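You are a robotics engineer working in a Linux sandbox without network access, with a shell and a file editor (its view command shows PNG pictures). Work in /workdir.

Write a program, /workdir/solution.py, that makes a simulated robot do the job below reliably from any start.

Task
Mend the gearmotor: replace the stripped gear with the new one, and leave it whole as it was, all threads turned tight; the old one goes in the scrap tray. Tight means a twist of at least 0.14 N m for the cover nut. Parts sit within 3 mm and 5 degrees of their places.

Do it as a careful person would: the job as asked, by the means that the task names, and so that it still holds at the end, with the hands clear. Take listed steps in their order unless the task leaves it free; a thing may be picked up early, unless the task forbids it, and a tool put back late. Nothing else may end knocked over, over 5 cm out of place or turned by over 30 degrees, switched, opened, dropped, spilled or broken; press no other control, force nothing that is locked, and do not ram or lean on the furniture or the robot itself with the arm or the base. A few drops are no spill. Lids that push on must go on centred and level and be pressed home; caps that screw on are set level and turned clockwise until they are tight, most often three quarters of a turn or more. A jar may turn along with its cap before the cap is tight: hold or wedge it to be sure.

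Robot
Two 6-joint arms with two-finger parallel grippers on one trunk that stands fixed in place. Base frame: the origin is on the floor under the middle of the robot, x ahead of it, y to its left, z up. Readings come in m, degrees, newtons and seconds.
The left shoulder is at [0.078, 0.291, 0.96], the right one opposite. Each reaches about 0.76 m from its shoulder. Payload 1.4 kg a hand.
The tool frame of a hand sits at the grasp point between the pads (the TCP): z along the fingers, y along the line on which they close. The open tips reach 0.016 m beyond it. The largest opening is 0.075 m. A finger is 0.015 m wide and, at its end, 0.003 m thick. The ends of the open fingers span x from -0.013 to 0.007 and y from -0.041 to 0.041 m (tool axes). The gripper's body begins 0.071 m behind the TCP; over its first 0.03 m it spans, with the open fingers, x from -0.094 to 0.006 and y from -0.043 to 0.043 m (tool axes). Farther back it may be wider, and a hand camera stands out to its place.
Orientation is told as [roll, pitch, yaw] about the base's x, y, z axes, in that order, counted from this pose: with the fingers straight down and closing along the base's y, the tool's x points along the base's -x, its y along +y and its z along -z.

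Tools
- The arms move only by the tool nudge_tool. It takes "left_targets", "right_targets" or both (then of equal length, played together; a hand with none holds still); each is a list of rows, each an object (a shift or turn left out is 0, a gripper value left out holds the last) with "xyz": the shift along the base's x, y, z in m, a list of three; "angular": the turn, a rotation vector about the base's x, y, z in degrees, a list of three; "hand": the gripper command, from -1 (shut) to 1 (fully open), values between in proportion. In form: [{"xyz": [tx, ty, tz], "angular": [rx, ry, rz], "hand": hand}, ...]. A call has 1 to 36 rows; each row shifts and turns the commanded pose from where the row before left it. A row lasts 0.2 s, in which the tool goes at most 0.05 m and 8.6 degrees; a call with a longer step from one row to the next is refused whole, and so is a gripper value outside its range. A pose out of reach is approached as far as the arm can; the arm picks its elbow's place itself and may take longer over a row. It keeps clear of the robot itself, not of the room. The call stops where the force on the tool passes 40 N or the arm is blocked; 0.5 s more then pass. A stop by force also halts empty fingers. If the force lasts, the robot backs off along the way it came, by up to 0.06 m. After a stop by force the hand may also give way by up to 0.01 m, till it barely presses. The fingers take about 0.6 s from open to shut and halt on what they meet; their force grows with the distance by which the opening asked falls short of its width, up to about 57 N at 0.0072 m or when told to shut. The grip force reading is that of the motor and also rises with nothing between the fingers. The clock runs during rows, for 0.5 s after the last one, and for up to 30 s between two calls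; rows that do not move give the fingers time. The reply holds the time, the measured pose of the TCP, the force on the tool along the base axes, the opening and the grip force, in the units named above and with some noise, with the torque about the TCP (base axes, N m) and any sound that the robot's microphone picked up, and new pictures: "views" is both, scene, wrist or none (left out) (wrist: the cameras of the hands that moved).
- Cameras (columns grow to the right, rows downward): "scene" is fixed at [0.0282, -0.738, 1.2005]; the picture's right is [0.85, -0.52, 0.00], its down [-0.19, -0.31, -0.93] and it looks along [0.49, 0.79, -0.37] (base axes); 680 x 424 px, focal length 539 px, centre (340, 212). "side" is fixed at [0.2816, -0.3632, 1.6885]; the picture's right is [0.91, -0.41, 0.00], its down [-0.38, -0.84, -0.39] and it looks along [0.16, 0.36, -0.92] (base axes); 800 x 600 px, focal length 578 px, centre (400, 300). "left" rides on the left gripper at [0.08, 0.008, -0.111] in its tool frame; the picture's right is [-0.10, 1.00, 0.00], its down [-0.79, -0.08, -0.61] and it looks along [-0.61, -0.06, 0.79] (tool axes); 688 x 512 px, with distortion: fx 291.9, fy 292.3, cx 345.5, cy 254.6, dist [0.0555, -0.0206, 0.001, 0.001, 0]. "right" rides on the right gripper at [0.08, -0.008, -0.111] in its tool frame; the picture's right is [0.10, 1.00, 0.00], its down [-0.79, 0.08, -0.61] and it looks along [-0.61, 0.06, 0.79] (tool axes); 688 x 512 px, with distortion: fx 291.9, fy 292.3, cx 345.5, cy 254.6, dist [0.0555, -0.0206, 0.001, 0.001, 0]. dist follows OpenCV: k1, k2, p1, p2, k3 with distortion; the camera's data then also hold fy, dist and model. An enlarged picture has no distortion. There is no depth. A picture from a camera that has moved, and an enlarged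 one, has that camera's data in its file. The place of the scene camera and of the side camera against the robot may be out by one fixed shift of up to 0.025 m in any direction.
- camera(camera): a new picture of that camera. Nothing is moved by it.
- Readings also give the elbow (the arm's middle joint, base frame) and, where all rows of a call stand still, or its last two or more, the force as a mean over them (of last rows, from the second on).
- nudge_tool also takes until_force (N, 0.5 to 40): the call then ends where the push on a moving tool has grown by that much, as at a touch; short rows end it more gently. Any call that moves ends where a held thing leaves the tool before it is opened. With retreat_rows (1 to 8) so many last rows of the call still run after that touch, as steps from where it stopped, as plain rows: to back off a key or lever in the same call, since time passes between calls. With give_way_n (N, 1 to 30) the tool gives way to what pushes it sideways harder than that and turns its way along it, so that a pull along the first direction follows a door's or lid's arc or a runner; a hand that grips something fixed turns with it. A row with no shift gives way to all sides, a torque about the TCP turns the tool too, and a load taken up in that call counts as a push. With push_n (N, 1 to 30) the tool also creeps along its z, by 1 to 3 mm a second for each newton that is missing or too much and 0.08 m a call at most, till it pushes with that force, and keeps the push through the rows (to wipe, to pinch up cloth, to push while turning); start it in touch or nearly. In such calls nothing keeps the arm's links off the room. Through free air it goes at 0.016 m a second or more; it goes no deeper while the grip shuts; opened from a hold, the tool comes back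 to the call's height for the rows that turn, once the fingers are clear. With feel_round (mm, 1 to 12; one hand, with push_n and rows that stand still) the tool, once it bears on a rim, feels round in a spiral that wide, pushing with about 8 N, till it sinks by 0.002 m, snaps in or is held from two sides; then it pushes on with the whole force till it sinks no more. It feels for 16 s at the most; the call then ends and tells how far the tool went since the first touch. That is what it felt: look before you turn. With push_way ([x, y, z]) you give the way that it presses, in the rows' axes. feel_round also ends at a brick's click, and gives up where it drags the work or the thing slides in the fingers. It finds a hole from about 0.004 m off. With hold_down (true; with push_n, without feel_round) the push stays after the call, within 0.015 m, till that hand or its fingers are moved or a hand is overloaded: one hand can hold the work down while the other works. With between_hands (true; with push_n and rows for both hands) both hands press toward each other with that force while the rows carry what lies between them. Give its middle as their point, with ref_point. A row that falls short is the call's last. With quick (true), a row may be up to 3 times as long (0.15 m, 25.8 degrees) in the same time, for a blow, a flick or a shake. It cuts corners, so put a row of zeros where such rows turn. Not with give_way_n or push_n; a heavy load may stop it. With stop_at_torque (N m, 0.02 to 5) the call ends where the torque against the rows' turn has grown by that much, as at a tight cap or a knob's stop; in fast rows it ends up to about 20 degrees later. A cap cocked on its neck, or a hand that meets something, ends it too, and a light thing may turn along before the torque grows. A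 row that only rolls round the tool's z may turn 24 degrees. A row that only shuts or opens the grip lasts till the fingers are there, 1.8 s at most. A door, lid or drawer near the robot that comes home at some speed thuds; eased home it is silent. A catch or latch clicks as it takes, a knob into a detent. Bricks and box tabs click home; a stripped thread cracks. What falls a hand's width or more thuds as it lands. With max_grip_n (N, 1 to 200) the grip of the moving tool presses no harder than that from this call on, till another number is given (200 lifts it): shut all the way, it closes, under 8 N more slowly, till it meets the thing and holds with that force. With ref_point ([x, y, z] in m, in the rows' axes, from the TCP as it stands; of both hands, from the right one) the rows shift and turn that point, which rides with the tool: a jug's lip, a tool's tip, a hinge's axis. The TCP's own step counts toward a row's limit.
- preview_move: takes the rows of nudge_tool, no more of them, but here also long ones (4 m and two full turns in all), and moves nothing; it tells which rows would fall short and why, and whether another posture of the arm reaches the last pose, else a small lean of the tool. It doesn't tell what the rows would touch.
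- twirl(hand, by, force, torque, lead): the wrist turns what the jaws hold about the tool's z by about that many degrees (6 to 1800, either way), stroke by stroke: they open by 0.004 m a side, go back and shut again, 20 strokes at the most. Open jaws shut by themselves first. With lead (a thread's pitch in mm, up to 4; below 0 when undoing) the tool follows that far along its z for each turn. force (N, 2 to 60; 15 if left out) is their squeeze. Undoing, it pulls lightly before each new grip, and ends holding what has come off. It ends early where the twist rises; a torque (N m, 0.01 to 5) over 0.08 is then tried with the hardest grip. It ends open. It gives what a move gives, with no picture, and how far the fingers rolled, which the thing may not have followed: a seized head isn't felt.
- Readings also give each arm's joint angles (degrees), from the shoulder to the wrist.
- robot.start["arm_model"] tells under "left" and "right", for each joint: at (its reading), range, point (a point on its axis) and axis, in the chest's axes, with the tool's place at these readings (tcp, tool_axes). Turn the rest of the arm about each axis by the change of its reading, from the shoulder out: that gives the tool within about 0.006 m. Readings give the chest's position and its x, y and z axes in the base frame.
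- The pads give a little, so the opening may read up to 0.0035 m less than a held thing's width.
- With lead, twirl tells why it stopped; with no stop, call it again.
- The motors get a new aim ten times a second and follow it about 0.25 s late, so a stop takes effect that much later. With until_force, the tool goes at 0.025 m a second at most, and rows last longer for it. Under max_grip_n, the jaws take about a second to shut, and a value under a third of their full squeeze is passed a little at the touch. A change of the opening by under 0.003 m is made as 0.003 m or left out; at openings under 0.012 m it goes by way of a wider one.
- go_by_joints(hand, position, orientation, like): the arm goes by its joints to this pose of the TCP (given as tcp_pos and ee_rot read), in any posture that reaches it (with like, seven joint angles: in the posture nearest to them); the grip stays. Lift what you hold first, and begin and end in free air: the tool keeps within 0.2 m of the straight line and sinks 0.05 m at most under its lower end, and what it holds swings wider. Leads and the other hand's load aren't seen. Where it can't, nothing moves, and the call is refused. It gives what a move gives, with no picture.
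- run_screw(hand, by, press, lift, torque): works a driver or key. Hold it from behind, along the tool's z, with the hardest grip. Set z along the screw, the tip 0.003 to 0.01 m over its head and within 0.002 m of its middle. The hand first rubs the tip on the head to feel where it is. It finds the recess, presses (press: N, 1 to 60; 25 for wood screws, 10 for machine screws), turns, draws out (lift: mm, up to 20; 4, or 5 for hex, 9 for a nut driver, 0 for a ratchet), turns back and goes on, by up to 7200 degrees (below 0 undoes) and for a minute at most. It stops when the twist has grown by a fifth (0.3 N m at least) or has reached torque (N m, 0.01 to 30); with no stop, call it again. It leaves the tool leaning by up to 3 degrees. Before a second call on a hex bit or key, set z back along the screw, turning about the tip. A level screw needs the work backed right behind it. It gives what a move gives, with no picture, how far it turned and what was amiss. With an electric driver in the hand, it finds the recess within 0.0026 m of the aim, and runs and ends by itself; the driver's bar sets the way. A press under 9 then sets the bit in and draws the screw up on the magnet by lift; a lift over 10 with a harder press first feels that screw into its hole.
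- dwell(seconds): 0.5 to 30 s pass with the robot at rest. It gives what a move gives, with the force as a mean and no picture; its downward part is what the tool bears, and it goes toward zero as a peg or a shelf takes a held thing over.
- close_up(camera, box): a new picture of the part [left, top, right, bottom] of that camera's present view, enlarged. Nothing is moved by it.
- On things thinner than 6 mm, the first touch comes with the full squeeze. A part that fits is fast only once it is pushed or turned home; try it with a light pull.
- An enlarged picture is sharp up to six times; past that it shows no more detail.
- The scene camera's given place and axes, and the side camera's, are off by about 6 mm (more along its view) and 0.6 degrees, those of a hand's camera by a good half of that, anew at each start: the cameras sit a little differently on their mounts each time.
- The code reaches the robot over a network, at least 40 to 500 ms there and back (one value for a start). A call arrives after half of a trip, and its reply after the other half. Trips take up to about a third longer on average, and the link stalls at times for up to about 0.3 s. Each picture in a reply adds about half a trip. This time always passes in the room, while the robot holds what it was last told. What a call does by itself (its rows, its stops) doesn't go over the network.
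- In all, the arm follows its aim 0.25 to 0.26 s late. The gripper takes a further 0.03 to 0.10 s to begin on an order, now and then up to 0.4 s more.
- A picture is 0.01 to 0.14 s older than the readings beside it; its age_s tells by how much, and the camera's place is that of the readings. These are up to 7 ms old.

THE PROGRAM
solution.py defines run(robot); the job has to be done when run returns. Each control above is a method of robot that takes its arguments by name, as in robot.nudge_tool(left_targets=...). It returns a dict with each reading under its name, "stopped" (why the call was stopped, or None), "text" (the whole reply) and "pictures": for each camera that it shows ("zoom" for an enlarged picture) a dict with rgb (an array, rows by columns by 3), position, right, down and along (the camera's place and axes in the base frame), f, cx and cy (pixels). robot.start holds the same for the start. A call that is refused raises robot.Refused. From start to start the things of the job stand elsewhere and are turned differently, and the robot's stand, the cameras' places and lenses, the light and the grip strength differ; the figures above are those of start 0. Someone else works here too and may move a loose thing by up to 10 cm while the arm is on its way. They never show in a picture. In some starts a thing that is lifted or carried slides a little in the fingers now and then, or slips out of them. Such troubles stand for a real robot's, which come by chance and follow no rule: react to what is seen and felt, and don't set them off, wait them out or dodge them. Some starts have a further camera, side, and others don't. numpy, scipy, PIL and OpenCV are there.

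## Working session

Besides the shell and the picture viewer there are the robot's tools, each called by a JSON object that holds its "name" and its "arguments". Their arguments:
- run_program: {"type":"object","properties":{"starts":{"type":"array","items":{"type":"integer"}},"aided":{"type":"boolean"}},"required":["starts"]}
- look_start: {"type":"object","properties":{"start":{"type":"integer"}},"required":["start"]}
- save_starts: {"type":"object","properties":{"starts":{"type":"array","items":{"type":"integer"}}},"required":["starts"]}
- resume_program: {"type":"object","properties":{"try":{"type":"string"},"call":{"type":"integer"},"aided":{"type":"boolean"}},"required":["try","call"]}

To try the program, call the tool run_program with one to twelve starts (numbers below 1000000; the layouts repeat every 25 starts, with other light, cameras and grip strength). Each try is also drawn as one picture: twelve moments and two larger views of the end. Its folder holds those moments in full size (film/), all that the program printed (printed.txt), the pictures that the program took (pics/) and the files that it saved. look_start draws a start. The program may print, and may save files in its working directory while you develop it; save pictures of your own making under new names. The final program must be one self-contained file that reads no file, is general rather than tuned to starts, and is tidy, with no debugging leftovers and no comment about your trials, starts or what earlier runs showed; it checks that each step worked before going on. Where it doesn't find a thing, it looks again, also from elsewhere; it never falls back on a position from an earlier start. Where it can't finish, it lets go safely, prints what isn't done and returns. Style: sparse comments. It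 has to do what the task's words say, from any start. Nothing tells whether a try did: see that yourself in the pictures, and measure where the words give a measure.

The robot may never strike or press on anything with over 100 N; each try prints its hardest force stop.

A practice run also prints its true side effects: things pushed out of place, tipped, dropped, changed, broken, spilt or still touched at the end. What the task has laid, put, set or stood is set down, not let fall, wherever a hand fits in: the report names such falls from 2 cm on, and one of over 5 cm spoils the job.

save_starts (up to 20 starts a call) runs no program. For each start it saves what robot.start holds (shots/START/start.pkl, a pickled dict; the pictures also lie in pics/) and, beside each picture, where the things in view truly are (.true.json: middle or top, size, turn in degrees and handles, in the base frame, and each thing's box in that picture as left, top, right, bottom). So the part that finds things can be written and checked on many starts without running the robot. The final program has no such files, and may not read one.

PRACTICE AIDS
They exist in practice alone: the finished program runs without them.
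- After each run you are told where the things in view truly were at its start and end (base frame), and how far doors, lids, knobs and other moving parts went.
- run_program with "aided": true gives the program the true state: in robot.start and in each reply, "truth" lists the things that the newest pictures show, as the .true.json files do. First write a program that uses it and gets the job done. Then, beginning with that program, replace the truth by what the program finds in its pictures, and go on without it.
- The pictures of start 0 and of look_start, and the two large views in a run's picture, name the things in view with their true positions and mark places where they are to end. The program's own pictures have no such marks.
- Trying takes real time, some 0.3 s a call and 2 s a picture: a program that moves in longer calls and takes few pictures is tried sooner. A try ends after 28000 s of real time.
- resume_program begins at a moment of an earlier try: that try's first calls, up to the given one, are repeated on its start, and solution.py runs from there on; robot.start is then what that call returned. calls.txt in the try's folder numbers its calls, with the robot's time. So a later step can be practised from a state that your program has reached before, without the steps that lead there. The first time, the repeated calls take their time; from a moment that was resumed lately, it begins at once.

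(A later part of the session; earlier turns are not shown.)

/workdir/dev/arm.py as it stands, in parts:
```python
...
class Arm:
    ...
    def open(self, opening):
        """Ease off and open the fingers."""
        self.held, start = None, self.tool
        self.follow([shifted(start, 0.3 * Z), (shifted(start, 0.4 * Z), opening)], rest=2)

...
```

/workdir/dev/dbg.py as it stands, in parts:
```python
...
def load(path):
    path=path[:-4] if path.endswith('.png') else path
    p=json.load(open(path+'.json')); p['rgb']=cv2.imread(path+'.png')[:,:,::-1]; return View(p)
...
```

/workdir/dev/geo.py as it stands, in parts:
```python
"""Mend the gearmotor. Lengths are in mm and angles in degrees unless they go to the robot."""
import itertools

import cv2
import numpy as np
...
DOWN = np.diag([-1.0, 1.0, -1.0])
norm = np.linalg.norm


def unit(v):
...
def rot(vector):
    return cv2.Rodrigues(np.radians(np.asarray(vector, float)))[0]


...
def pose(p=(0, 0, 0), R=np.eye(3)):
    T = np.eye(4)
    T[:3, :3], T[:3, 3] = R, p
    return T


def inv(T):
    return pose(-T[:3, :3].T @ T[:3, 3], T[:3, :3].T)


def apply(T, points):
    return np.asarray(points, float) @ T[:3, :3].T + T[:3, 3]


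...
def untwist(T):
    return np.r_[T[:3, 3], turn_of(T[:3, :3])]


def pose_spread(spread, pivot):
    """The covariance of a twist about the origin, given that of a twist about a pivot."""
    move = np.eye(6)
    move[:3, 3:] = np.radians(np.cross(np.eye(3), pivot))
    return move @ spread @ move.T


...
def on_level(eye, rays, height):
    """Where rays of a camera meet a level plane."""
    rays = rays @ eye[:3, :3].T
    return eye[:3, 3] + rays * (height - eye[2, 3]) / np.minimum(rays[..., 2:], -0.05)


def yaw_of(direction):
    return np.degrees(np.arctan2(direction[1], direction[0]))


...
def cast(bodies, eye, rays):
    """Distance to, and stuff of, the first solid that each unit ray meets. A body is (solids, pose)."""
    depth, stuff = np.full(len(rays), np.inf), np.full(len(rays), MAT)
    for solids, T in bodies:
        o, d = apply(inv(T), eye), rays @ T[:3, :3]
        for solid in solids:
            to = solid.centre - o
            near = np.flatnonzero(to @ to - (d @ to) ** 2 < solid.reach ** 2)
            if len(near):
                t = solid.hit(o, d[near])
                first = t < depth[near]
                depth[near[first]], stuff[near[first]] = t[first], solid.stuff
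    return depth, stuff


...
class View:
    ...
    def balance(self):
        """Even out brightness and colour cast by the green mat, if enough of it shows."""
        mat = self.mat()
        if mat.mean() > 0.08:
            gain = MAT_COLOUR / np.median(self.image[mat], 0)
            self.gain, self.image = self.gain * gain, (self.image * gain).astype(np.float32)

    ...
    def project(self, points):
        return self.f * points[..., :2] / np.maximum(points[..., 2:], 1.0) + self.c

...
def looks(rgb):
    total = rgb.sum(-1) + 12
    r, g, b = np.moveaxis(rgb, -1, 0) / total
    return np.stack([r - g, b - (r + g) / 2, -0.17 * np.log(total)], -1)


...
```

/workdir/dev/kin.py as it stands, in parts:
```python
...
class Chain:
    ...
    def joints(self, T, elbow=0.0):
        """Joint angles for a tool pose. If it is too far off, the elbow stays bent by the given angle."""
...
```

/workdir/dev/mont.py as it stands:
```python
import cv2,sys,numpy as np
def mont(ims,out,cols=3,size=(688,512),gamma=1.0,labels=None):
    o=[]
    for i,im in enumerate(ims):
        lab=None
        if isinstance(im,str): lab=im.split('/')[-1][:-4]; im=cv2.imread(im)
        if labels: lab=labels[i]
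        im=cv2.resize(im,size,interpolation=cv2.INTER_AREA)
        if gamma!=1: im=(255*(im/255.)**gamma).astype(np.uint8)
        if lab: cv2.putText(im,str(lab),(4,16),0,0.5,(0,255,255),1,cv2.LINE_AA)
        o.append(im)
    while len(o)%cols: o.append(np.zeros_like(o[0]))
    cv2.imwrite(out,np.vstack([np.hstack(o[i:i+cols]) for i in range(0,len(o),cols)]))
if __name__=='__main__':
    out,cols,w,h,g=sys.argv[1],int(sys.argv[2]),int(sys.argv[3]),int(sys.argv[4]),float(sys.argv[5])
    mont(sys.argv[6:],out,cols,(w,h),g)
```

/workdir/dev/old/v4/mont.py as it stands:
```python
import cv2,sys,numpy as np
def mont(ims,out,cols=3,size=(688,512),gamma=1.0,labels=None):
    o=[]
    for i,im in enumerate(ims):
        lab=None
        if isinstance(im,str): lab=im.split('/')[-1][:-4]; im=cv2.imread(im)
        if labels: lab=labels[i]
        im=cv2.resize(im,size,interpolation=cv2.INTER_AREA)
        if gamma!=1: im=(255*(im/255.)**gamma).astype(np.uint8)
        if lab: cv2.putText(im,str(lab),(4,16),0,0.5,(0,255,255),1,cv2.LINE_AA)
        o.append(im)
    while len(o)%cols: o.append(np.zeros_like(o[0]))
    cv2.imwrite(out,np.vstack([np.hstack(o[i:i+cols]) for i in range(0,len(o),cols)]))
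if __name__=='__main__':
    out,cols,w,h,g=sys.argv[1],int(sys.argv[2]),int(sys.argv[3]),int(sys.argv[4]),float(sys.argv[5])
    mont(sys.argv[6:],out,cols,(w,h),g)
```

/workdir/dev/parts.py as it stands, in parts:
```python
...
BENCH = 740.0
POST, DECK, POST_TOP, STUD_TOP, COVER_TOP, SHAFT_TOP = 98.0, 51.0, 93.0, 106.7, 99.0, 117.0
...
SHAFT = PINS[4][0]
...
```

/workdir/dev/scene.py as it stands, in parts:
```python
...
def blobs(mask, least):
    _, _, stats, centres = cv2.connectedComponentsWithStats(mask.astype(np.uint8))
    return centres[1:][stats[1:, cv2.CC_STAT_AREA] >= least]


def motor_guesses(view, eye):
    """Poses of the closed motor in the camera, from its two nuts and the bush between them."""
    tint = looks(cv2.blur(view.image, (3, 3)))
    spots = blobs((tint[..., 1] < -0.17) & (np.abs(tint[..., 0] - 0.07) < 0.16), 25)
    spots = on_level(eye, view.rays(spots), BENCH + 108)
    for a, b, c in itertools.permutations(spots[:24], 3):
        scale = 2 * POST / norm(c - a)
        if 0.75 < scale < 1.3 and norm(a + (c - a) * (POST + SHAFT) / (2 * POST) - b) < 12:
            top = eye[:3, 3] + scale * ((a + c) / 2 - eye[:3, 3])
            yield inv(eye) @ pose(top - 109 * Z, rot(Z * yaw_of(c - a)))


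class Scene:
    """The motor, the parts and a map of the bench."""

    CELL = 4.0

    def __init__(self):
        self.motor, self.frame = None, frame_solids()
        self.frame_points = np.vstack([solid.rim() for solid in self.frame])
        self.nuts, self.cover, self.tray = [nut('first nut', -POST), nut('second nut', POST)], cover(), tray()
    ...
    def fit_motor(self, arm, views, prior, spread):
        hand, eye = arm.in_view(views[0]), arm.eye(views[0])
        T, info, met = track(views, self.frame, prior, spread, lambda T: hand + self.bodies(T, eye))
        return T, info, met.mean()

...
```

```bash
cd /workdir; for s in 6 7; do echo == $s; head -30 runs/028_start$s/printed.txt | cut -c1-200; ls runs/028_start$s/pics | head -60 | tr '\n' ' '; done; grep -A1 'shot.*tight' runs/027_start{0,23}/printed.txt | cut -c1-200; cat dev/dbg.py
```

```text
== 6
   anchor left True [  82.77    7.77 -111.8 ]
   anchor right False [ 75.46  -8.94 -98.19]
   anchor right False
   anchor right False
   anchor right False
   anchor right False
   fix left True  0.85 maha 2.6 dtool [ 1.99 -4.95  0.9 ] [-0.55  0.01 -0.09] [-38.  15.  82.  75.  90.   0.]
   fix left True  0.9 maha 0.5 dtool [-0.37  0.99 -0.02] [ 0.15  0.07 -0.03] [-15.  31.  66.  75.  90.  -0.]
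   fix left True  0.82 maha 1.5 dtool [1.09 0.69 0.26] [ 0.29 -0.17 -0.12] [15. 14. 83. 75. 90. -0.]
   fix left True  0.71 maha 2.9 dtool [-0.57  0.43  0.9 ] [ 0.39 -0.28 -0.08] [50.  1. 98. 73. 90. -0.]
   fix left True  0.82 maha 1.2 dtool [-0.28  0.72  0.42] [0.01 0.07 0.22] [ 25.  -3. 102.  73.  90.   0.]
motor [505.84 230.46 740.  ] -89.07319834343942
   fix left True  0.81 maha 4.1 dtool [-1.92 -0.68  1.76] [-0.31 -0.37  0.01] [-6. 48. 50. 58. 92. 70.]
   shot 0 search new gear
   fix left True  0.85 maha 2.3 dtool [-0.94  0.62 -1.18] [0.14 0.15 0.  ] [-19.  44.  57.  55.  93.  71.]
   shot 1 search new gear
   sight scrap tray met 0.49 colour 0.88 d [-8.22  6.63  0.05 -1.28 -0.18  2.58]
   sight scrap tray met 0.5 colour 0.88 d [ 1.94 10.82  0.04 -0.71  0.16 12.17]
   sight scrap tray met 0.5 colour 0.88 d [ 4.83  5.65  0.05 -0.93 -0.03 -7.33]
   sight scrap tray met 0.44 colour 0.96 d [23.4   4.01 -0.09  0.59  1.23  1.62]
   sight scrap tray met 0.54 colour 0.93 d [-11.75   5.5    0.19  -1.09  -0.09  -8.65]
   sight scrap tray met 0.54 colour 0.93 d [21.67 11.3   0.16 -1.14 -0.08 11.28]
   sight scrap tray met 0.37 colour 0.84 d [-13.54  -7.33   0.02   0.61  -0.2    4.96]
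   sight scrap tray met 0.37 colour 0.83 d [  3.11 -12.33   0.01   0.15   0.57   4.96]
   sight scrap tray met 0.32 colour 0.83 d [ 1.68 -9.07  0.01  0.13  0.66 -4.78]
   fix left True  0.88 maha 2.5 dtool [-0.18  0.12  1.63] [ 0.02 -0.2  -0.02] [-12.  51.  44.  61.  92.  71.]
   shot 2 search new gear
   fix left True  0.82 maha 1.8 dtool [-0.19  0.63  0.21] [ 0.1  -0.02  0.07] [-12.  51.  44.  61.  92.  71.]
   shot 3 search new gear
   fix left True  0.79 maha 0.4 dtool [-0.3  -0.18  0.13] [-0.03  0.01  0.01] [-26.  53.  40.  63.  92.  71.]
000_left.json 000_left.png 000_right.json 000_right.png 000_scene.json 000_scene.png 000_side.json 000_side.png 008_left.json 008_left.png 009_zoom.json 009_zoom.png 011_left.json 011_left.png 012_zoom.json 012_zoom.png 015_left.json 015_left.png 016_zoom.json 016_zoom.png 018_left.json 018_left.png 019_zoom.json 019_zoom.png 022_left.json 022_left.png 023_zoom.json 023_zoom.png 026_right.json 026_right.png 027_zoom.json 027_zoom.png 029_right.json 029_right.png 030_zoom.json 030_zoom.png 033_right.json 033_right.png 034_zoom.json 034_zoom.png 036_right.json 036_right.png 037_zoom.json 037_zoom.png 040_right.json 040_right.png 041_zoom.json 041_zoom.png 044_right.json 044_right.png 046_right.json 046_right.png 049_right.json 049_right.png 051_right.json 051_right.png 055_left.json 055_left.png 058_left.json 058_left.png == 7
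   anchor left True [  86.45    5.68 -112.1 ]
   anchor right False [  80.87   -4.66 -110.93]
   anchor right False
   anchor right False
   anchor right False
   anchor right False
   fix left True  0.86 maha 0.7 dtool [ 1.68 -2.83  0.02] [ 0.03  0.11 -0.04] [-38.  15.  82.  75.  90.  -0.]
   fix left True  0.9 maha 0.0 dtool [-0.06  0.1   0.21] [ 0.01 -0.01  0.03] [-15.  31.  66.  74.  90.   0.]
   fix left True  0.85 maha 1.2 dtool [-0.3  -0.63  0.71] [-0.09 -0.06 -0.05] [15. 14. 83. 75. 90.  0.]
   fix left True  0.82 maha 1.7 dtool [-0.03 -0.    1.19] [-0.01 -0.16 -0.13] [ 25.  -3. 102.  73.  90.  -0.]
motor [455.65  76.1  740.  ] -89.12179864119418
   fix left True  0.84 maha 1.0 dtool [-0.42  1.46  1.27] [ 0.35 -0.01  0.19] [-24.  47.  50.  54.  93.  70.]
   shot 0 search new gear
   fix left True  0.83 maha 4.2 dtool [-0.72  0.14 -2.22] [ 0.25 -0.39  0.18] [-28.  48.  48.  56.  89. -71.]
   shot 1 search new gear
   sight scrap tray met 0.65 colour 0.98 d [-17.74   2.64   0.08  -0.33  -0.56   2.4 ]
   sight scrap tray met 0.65 colour 0.98 d [-16.98   5.57   0.07  -0.24  -0.5   -7.58]
   sight scrap tray met 0.64 colour 0.98 d [-18.18  13.57   0.07  -0.42  -0.48 -17.49]
   found scrap tray [377.88  -0.08   0.08] tilt 0.7
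   sight new gear met 0.41 colour 0.57 d [ 2.58  8.06 -1.49 -5.17  1.42 -0.01]
   sight new gear met 0.14 colour 0.96 d [-1.2   4.7  -0.   -0.67 -0.78 -0.  ]
   sight new gear met 0.3 colour 0.91 d [ 8.82 -2.66  2.3   1.31  2.59 -0.  ]
   sight new gear met 0.0 colour 0.96 d [-0. -0. -0.  0.  0.  0.]
   sight new gear met 0.05 colour 0.96 d [-3.22  0.81 -0.66 -0.3  -1.21  0.  ]
   sight new gear met 0.05 colour 1.0 d [-1.34 -0.15 -0.28 -0.01 -1.05  0.  ]
   sight new gear met 0.05 colour 0.87 d [-2.6   0.27 -0.46 -0.37 -1.09 -0.  ]
   sight new gear met 0.24 colour 0.87 d [ 6.5  -2.86  1.89  0.72  1.52 -0.  ]
   sight new gear met 0.1 colour 0.9 d [-1.95  2.56 -0.54 -0.52 -0.16 -0.  ]
   sight new gear met 0.0 colour 0.99 d [-0.  0. -0.  0.  0.  0.]
   sight new gear met 0.13 colour 0.96 d [-0.94  3.4  -0.4  -0.92 -0.88  0.  ]
000_left.json 000_left.png 000_right.json 000_right.png 000_scene.json 000_scene.png 000_side.json 000_side.png 007_left.json 007_left.png 008_zoom.json 008_zoom.png 011_left.json 011_left.png 012_zoom.json 012_zoom.png 014_left.json 014_left.png 015_zoom.json 015_zoom.png 018_left.json 018_left.png 019_zoom.json 019_zoom.png 021_left.json 021_left.png 022_zoom.json 022_zoom.png 025_right.json 025_right.png 026_zoom.json 026_zoom.png 028_right.json 028_right.png 029_zoom.json 029_zoom.png 032_right.json 032_right.png 033_zoom.json 033_zoom.png 035_right.json 035_right.png 036_zoom.json 036_zoom.png 039_right.json 039_right.png 040_zoom.json 040_zoom.png 042_right.json 042_right.png 045_right.json 045_right.png 047_right.json 047_right.png 049_right.json 049_right.png 054_left.json 054_left.png 057_left.json 057_left.png runs/027_start0/printed.txt:   shot 71 tight first nut
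runs/027_start0/printed.txt-   sight first nut met 0.91 colour 0.95 d [ 0.04  0.12 -0.   -0.07  0.01  0.  ]
--
runs/027_start0/printed.txt:   shot 82 tight second nut
runs/027_start0/printed.txt-   sight second nut met 0.88 colour 0.89 d [ 0.07 -0.36  0.77  0.34  0.18 -0.  ]
--
runs/027_start23/printed.txt:   shot 64 tight first nut
runs/027_start23/printed.txt-   sight first nut met 0.91 colour 0.96 d [ 0.07  0.17 -0.02 -0.11 -0.04 -0.  ]
--
runs/027_start23/printed.txt:   shot 68 tight second nut
runs/027_start23/printed.txt-   sight second nut met 0.9 colour 0.94 d [ 0.12  0.18  0.11 -0.09  0.07  0.  ]
import os,json,cv2,pickle,sys,numpy as np
from job import *
from mont import mont
np.set_printoptions(suppress=True,linewidth=200,precision=2)
def load(path):
    path=path[:-4] if path.endswith('.png') else path
    p=json.load(open(path+'.json')); p['rgb']=cv2.imread(path+'.png')[:,:,::-1]; return View(p)
class Lazy:
    def __init__(s,run): s.run=run; s.n=len(os.listdir(f'/workdir/runs/{run}/shots'))
    def __len__(s): return s.n
    def __getitem__(s,i):
        if i>=s.n: raise IndexError
        d=pickle.load(open(f'/workdir/runs/{s.run}/shots/{i}.pkl','rb'))
        for v in set(d['views']):
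            v.rgb=cv2.imdecode(v.rgb,1); v.image=(v.rgb*v.gain).astype(np.float32)
        return d
def shots(run):
    if os.path.isdir(f'/workdir/runs/{run}/shots'): return Lazy(run)
    D=pickle.load(open(f'/workdir/runs/{run}/log.pkl','rb'))
    for s in D['shots']:
        for v in s['views']: v.image=(v.rgb*v.gain).astype(np.float32)
    return D['shots']
def overlay(view,items,k=2,gamma=0.8):
    im=cv2.resize(np.clip(view.image,0,255).astype(np.uint8)[:,:,::-1],None,fx=k,fy=k,interpolation=cv2.INTER_CUBIC)
    if gamma!=1: im=(255*(im/255.)**gamma).astype(np.uint8)
    for solids,T,others in items:
        e=Edges(view,solids,T,others if callable(others) else (lambda T:others),4,4)
        if not len(e.points): continue
        settle([e],T,T,np.eye(6)*1e-8,[1])
        for p,w in zip(e.pixel,e.weight):
            cv2.circle(im,tuple(np.round(((p+0.5)*k-0.5)*16).astype(int)),14,(255,0,255) if w>0.45 else (0,0,255),-1,cv2.LINE_AA,4)
    return im
def crop(im,view,p,k,half):
    c=((view.project(p)+0.5)*k).astype(int)
    return cv2.getRectSubPix(im,(2*half[0],2*half[1]),(float(c[0]),float(c[1])))
```

```bash
cd /workdir/dev; cat mont.py; python -c "
from dbg import *
ims=[cv2.imread(f'/workdir/runs/028_start6/pics/{n:03d}_right.png') for n in (29,44,46,49,51)]+[cv2.imread(f'/workdir/runs/028_start7/pics/{n:03d}_right.png') for n in (25,42,45,47)]
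a=np.vstack([np.hstack(ims[i:i+3]) for i in (0,3,6)])
cv2.imwrite('/tmp/m1.png',cv2.resize(a,None,fx=0.8,fy=0.8,interpolation=cv2.INTER_AREA))
"
```

```text
import cv2,sys,numpy as np
def mont(ims,out,cols=3,size=(688,512),gamma=1.0,labels=None):
    o=[]
    for i,im in enumerate(ims):
        lab=None
        if isinstance(im,str): lab=im.split('/')[-1][:-4]; im=cv2.imread(im)
        if labels: lab=labels[i]
        im=cv2.resize(im,size,interpolation=cv2.INTER_AREA)
        if gamma!=1: im=(255*(im/255.)**gamma).astype(np.uint8)
        if lab: cv2.putText(im,str(lab),(4,16),0,0.5,(0,255,255),1,cv2.LINE_AA)
        o.append(im)
    while len(o)%cols: o.append(np.zeros_like(o[0]))
    cv2.imwrite(out,np.vstack([np.hstack(o[i:i+cols]) for i in range(0,len(o),cols)]))
if __name__=='__main__':
    out,cols,w,h,g=sys.argv[1],int(sys.argv[2]),int(sys.argv[3]),int(sys.argv[4]),float(sys.argv[5])
    mont(sys.argv[6:],out,cols,(w,h),g)
```

View /tmp/m1.png

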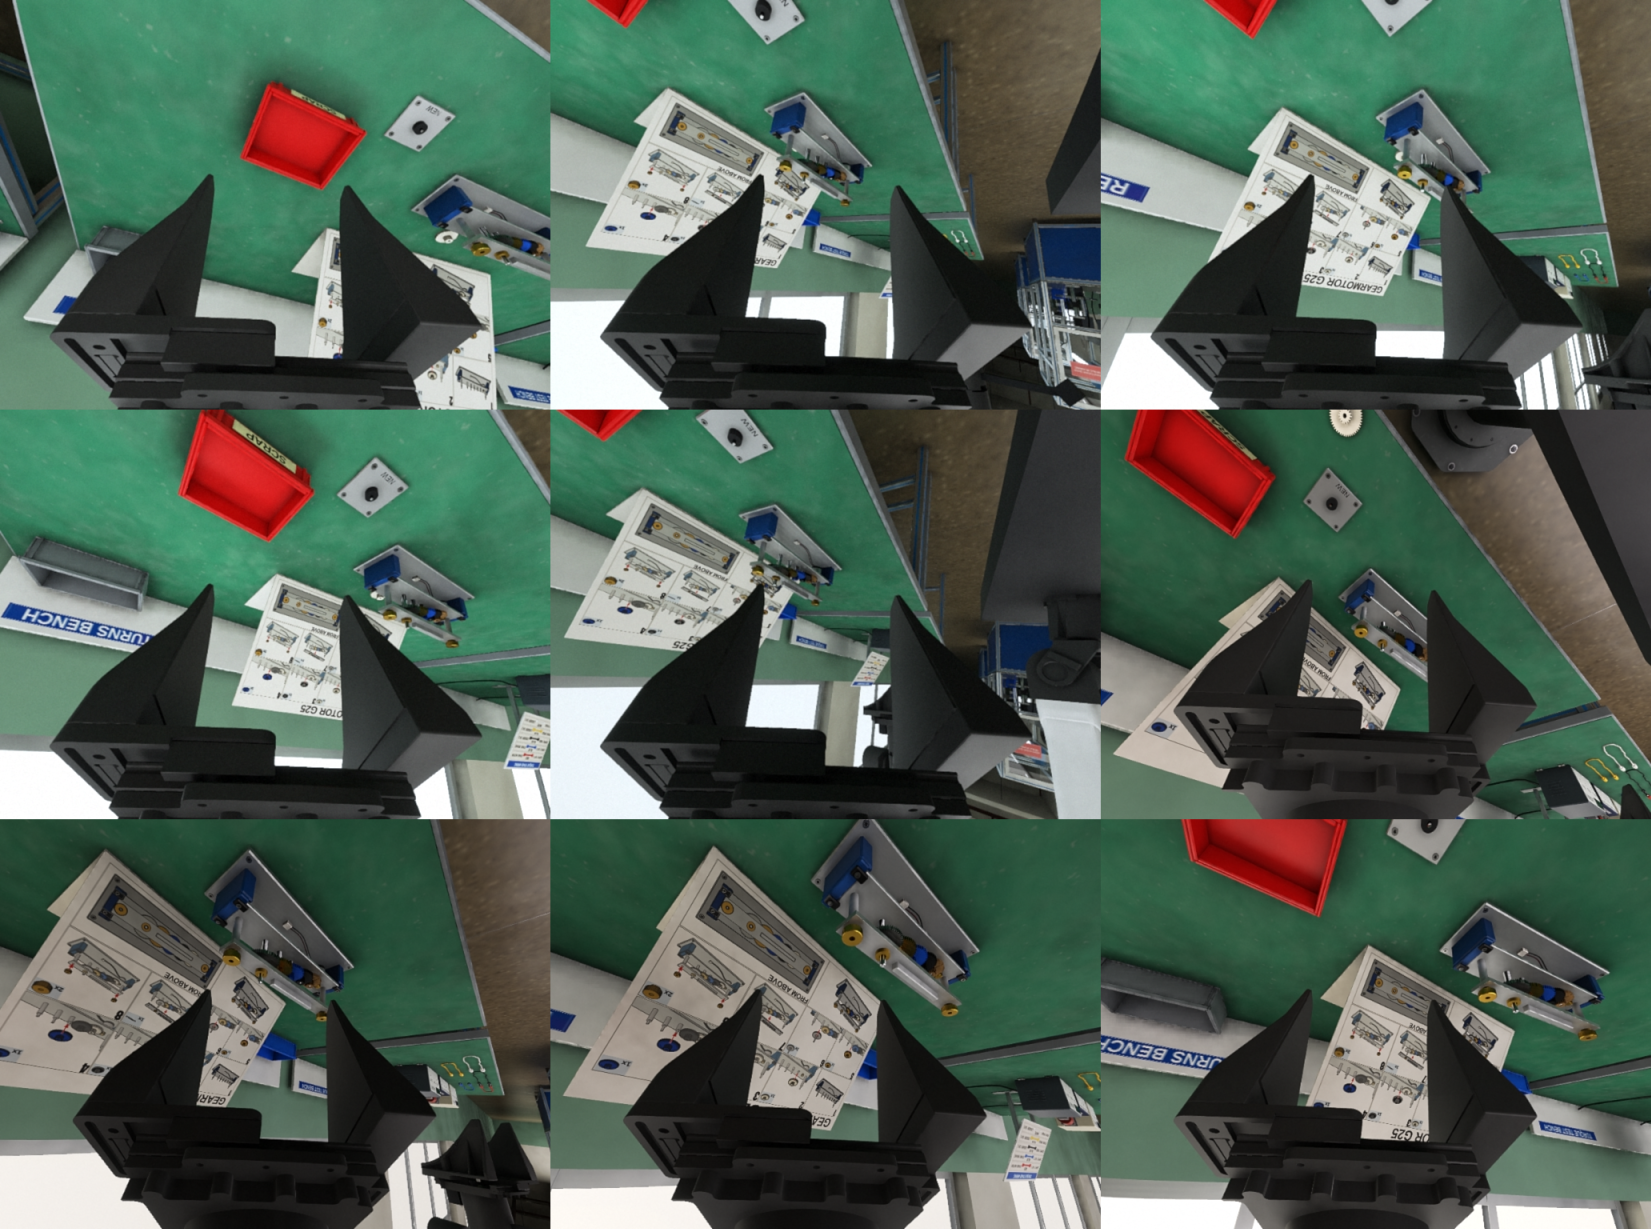

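```bash
cd /workdir/dev; cat > t_anch.py <<'EOT'
from dbg import *
import full
for run,ns in (('028_start6',(29,44,46,49,51)),('028_start7',(25,42,45,47,49))):
    o=pickle.load(open(f'/workdir/runs/{run}/state0.pkl','rb')); arm=o.arms[1]; sc=Scene(); sc.motor=o.scene.motor
    st=pickle.load(open('/workdir/shots/6/start.pkl','rb')) if os.path.exists('/workdir/shots/6/start.pkl') else None
    v0=load(f'/workdir/runs/{run}/pics/000_right.png')
    nominal=pose([80,-8,-111],arm.camera[:3,:3])
    for n in ns:
        v=load(f'/workdir/runs/{run}/pics/{n:03d}_right.png'); v.balance(); v.q=arm.chain.joints(v.T@inv(nominal)); v.width=75
        eye=arm.eye(v)
        tint = looks(cv2.blur(v.image, (3, 3)))
        spots = blobs((tint[..., 1] < -0.17) & (np.abs(tint[..., 0] - 0.07) < 0.16), 25)
        P=v.project(apply(inv(eye)@sc.motor,[[-98,0,108],[51,0,104],[98,0,108]]))
        g=list(motor_guesses(v,eye))
        print(run,n,'gain',np.round(v.gain,2),'spots',len(spots),spots.round().tolist()[:12],'pred',P.round().tolist(),'guesses',len(g))
        spread = pose_spread(np.diag([5.0] * 3 + [4.0, 3.0, 2.0]) ** 2,100*Z)
        for G in g:
            T,info,met=sc.fit_motor(arm,[v],G,spread); print('     met',round(met,2),untwist(inv(G)@T),untwist(inv(sc.motor)@eye@T))
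EOT
python t_anch.py
```

```text
028_start6 29 gain [0.76 0.76 0.77] spots 5 [[648.0, 303.0], [603.0, 312.0], [674.0, 313.0], [629.0, 318.0], [405.0, 407.0]] pred [[733.0, 325.0], [644.0, 297.0], [615.0, 290.0]] guesses 0
028_start6 44 gain [0.84 0.82 0.85] spots 6 [[159.0, 155.0], [291.0, 205.0], [338.0, 209.0], [316.0, 216.0], [99.0, 230.0], [369.0, 253.0]] pred [[372.0, 239.0], [313.0, 207.0], [287.0, 196.0]] guesses 1
     met 0.14 [-0.66 -3.2   0.28 -3.67  0.25  0.23] [ 135.08   23.09    3.17    0.      5.53 -171.94]
028_start6 46 gain [0.77 0.76 0.78] spots 7 [[237.0, 178.0], [381.0, 214.0], [427.0, 218.0], [405.0, 226.0], [451.0, 233.0], [180.0, 258.0], [585.0, 332.0]] pred [[465.0, 251.0], [406.0, 212.0], [380.0, 200.0]] guesses 0
028_start6 49 gain [0.76 0.74 0.75] spots 4 [[532.0, 251.0], [491.0, 256.0], [512.0, 263.0], [568.0, 293.0]] pred [[582.0, 269.0], [520.0, 244.0], [497.0, 238.0]] guesses 0
028_start6 51 gain [0.94 0.9  0.94] spots 5 [[129.0, 143.0], [256.0, 199.0], [299.0, 202.0], [71.0, 213.0], [330.0, 240.0]] pred [[333.0, 229.0], [278.0, 201.0], [253.0, 192.0]] guesses 0
028_start7 25 gain [1.09 1.12 1.22] spots 5 [[324.0, 278.0], [374.0, 287.0], [352.0, 293.0], [643.0, 458.0], [629.0, 461.0]] pred [[415.0, 314.0], [341.0, 266.0], [311.0, 250.0]] guesses 0
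028_start7 42 gain [1.34 1.37 1.48] spots 9 [[146.0, 110.0], [178.0, 131.0], [287.0, 169.0], [356.0, 180.0], [252.0, 183.0], [325.0, 189.0], [396.0, 202.0], [48.0, 209.0], [404.0, 246.0]] pred [[395.0, 205.0], [305.0, 148.0], [261.0, 126.0]] guesses 0
028_start7 45 gain [1.21 1.27 1.38] spots 10 [[217.0, 106.0], [247.0, 130.0], [378.0, 141.0], [450.0, 155.0], [417.0, 165.0], [488.0, 187.0], [319.0, 186.0], [122.0, 215.0], [503.0, 238.0], [674.0, 334.0]] pred [[499.0, 195.0], [405.0, 123.0], [360.0, 95.0]] guesses 0
028_start7 47 gain [1.07 1.14 1.22] spots 7 [[347.0, 202.0], [548.0, 212.0], [487.0, 218.0], [587.0, 225.0], [520.0, 227.0], [611.0, 269.0], [295.0, 293.0]] pred [[611.0, 226.0], [517.0, 189.0], [482.0, 179.0]] guesses 1
     met 0.18 [ 4.58 -6.23  4.29 -1.05 -1.38  5.38] [ 101.5    58.67   16.54   -2.12    1.28 -162.35]
028_start7 49 gain [1.21 1.25 1.35] spots 8 [[41.0, 81.0], [79.0, 107.0], [192.0, 165.0], [166.0, 163.0], [264.0, 177.0], [233.0, 183.0], [306.0, 195.0], [313.0, 235.0]] pred [[300.0, 195.0], [207.0, 142.0], [159.0, 121.0]] guesses 0
```

```bash
cd /workdir/dev; mkdir -p old/v5; cp geo.py kin.py parts.py arm.py scene.py hands.py job.py old/v5/; python - <<'EOT'
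s=open('scene.py').read()
a=s.index('def motor_guesses'); b=s.index('class Scene')
s=s[:a]+'''def motor_guesses(view, eye):
    """Poses of the closed motor in the camera, from its two nuts and the bush between them."""
    tint = looks(cv2.blur(view.image, (3, 3)))
    rays = view.rays(blobs((tint[..., 1] < -0.17) & (np.abs(tint[..., 0] - 0.07) < 0.16), 15)[:30])
    triples = np.array(list(itertools.permutations(range(len(rays)), 3)), int).reshape(-1, 3)
    guesses = {}
    for tilt in range(-12, 13, 2):
        tilted = eye @ pose(R=rot(X * tilt))
        a, b, c = (on_level(tilted, rays, BENCH + height)[k] for k, height in zip(triples.T, (108, 105, 108)))
        scale = 2 * POST / norm(c - a, axis=1)
        miss = norm((a + (c - a) * (POST + SHAFT) / (2 * POST) - b)[:, :2], axis=1)
        cost = ((scale - 1) / 0.08) ** 2 + (miss / 5) ** 2 + (tilt / 6) ** 2
        for k in np.flatnonzero(cost < 14):
            top = eye[:3, 3] + scale[k] * ((a[k] + c[k]) / 2 - eye[:3, 3])
            guesses.setdefault(k, []).append((cost[k], inv(tilted) @ pose(top - 108 * Z, rot(Z * yaw_of(c[k] - a[k])))))
    return [T for _, T in sorted((min(tilts, key=first) for tilts in guesses.values()), key=first)[:4]]


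'''+s[b:]
open('scene.py','w').write(s)
s=open('geo.py').read()
s=s.replace("norm = np.linalg.norm\n","norm = np.linalg.norm\nfirst = operator.itemgetter(0)\n").replace("import itertools\n","import itertools\nimport operator\n")
s=s.replace("""                first = t < depth[near]
                depth[near[first]], stuff[near[first]] = t[first], solid.stuff""","""                nearer = t < depth[near]
                depth[near[nearer]], stuff[near[nearer]] = t[nearer], solid.stuff""")
open('geo.py','w').write(s)
EOT
grep -n 'first' geo.py kin.py parts.py arm.py scene.py hands.py job.py | grep -v "'first" | cut -c1-170; sed -i "s/'spots',len(spots),spots.round().tolist()\[:12\],'pred',P.round().tolist(),//" t_anch.py; time python t_anch.py
```

```text
geo.py:17:first = operator.itemgetter(0)
geo.py:186:    """Distance to, and stuff of, the first solid that each unit ray meets. A body is (solids, pose)."""
arm.py:137:        for first in range(0, len(rows), 36):
arm.py:138:            self.note(self.robot.nudge_tool(**{self.side + '_targets': rows[first:first + 36]}, **options))
scene.py:25:    return [T for _, T in sorted((min(tilts, key=first) for tilts in guesses.values()), key=first)[:4]]
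job.py:202:        for first, second in sorted(itertools.product(*options), key=merit, reverse=True):
job.py:203:            holds = [first[1:], second[1:]]
job.py:204:            berth = self.spot(part, holds, goal[:3, 3]) if min(first[0], second[0]) > 0 else None
job.py:207:                self.grab(first[1], part, first[2])
job.py:208:                return self.put_aside(first[1], holds, goal[:3, 3])
028_start6 29 gain [0.76 0.76 0.77] guesses 0
028_start6 44 gain [0.84 0.82 0.85] guesses 4
     met 0.15 [-0.87 -3.32 -0.75 -3.69  0.09  0.4 ] [ 135.28   23.24    3.14   -0.24    5.55 -171.77]
     met 0.86 [-12.74   2.21  -4.6   -3.81   0.85   1.43] [-19.19   5.72  15.49  -1.46   4.22  -2.31]
     met 0.08 [-3.85  1.87 -0.92  1.67  0.11  2.08] [ 153.56  -50.58   33.72   -4.7     4.09 -153.66]
     met 0.14 [ -5.47 -11.57   2.6   -5.3    2.08  -0.3 ] [   3.14   68.13  -25.51    0.6     7.58 -146.21]
028_start6 46 gain [0.77 0.76 0.78] guesses 4
     met 0.11 [-0.36  5.51 -1.88  2.18 -1.46 -0.99] [ 135.33   37.04    5.75   -3.2    -1.08 -162.2 ]
     met 0.08 [ 8.92 -7.22  1.96 -4.49 -3.59 -1.78] [ 134.41   -5.8    48.56  -13.61   16.72 -154.6 ]
     met 0.14 [ 0.6  -6.99 11.93 -3.1  -2.35 -1.92] [ 135.7    26.25   28.87   -8.36   10.41 -152.67]
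     met 0.15 [-7.35  4.87  0.75  2.97  3.69  4.75] [ 202.06   47.84   79.09    3.48   13.31 -108.29]
028_start6 49 gain [0.76 0.74 0.75] guesses 3
     met 0.8 [-20.83   3.37  -5.27  -2.58   1.03   1.17] [-6.2  21.01 29.2   0.9   3.19 -3.91]
     met 0.3 [ 2.57  6.69  0.94  1.01 -0.67  4.95] [-40.08  26.39  18.3    4.18   1.48 -12.29]
     met 0.14 [-1.4  -6.53 -2.47 -2.49  1.95 -3.16] [ 175.25   36.56   29.98   -1.05   12.15 -167.14]
028_start6 51 gain [0.94 0.9  0.94] guesses 1
     met 0.33 [-17.05  19.82   7.69  11.16   3.46  -1.63] [ 58.98 -25.47  49.42  14.3    8.88   2.32]
028_start7 25 gain [1.09 1.12 1.22] guesses 1
     met 0.29 [-11.46  -0.56   1.28  -0.69   4.99   2.23] [ -44.16  163.22  -96.39    5.69   -7.6  -107.99]
028_start7 42 gain [1.34 1.37 1.48] guesses 4
     met 0.14 [ 9.53 -8.42  0.31 -2.49 -6.1   3.61] [82.21 51.72 -8.56 -3.81 -7.53  6.19]
     met 0.86 [-4.26  0.19 -1.88 -1.35  0.9   1.  ] [-44.22  11.67  36.75   4.1    6.77  -0.59]
     met 0.26 [ 8.91 20.59  8.93  6.44 -2.12  1.91] [100.09 178.45 -42.81   2.72  -8.92 -26.71]
     met 0.13 [ -5.45 -22.3    9.72  -6.5    2.07  -1.35] [  71.52    0.63   52.72   -5.64   18.7  -161.45]
028_start7 45 gain [1.21 1.27 1.38] guesses 4
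     met 0.9 [-3.61 -1.64 -1.77 -1.4   0.88  0.34] [-37.24  20.17  29.75   4.83   5.92  -1.48]
     met 0.19 [ 1.41 25.72 -0.14  9.25 -1.39  2.02] [106.52 179.67 -58.78   2.33 -11.37 -25.08]
     met 0.18 [-5.85 -1.12  5.73 -0.52  0.28 -1.37] [ -32.59  126.4   -65.      0.55   -8.71 -111.9 ]
     met 0.16 [-1.68  5.6   3.61  1.94 -0.55  1.53] [  80.66   67.09  -16.97   -0.35   -2.85 -160.7 ]
028_start7 47 gain [1.07 1.14 1.22] guesses 4
     met 0.18 [ 3.68 -2.09  3.64  0.61 -1.18  4.88] [ 101.18   59.34   16.18   -2.28    1.72 -162.28]
     met 0.87 [-10.77   1.33  -5.04  -1.56   1.41   0.71] [-28.6   31.16  35.51   5.77   4.68  -1.44]
     met 0.13 [ -2.92 -12.95   4.65   0.83   4.36  -2.59] [ 122.15   21.14   62.      1.84   16.55 -163.55]
     met 0.13 [ -2.92 -12.95   4.65   0.83   4.36  -2.59] [ 122.15   21.14   62.      1.84   16.55 -163.55]
028_start7 49 gain [1.21 1.25 1.35] guesses 4
     met 0.22 [  0.56 -21.26   2.15  -8.06  -2.11  -0.57] [70.81 19.3   4.3  -8.19 -1.59 -7.93]
     met 0.14 [ -7.34 -22.46   4.66  -6.38   2.66   0.34] [  51.01   -6.41   35.01   -4.17   15.2  -159.5 ]
     met 0.26 [ 5.4   2.18 10.42 -3.41 -1.55  2.95] [ 95.28 128.73 -23.08  -5.5   -6.31 -30.7 ]
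     met 0.84 [-14.83  13.45  -6.46  -0.45   2.07   2.87] [-47.77   4.45  41.01   2.73   7.19  -0.45]
real	0m3.216s
user	0m5.778s
sys	0m0.080s
```

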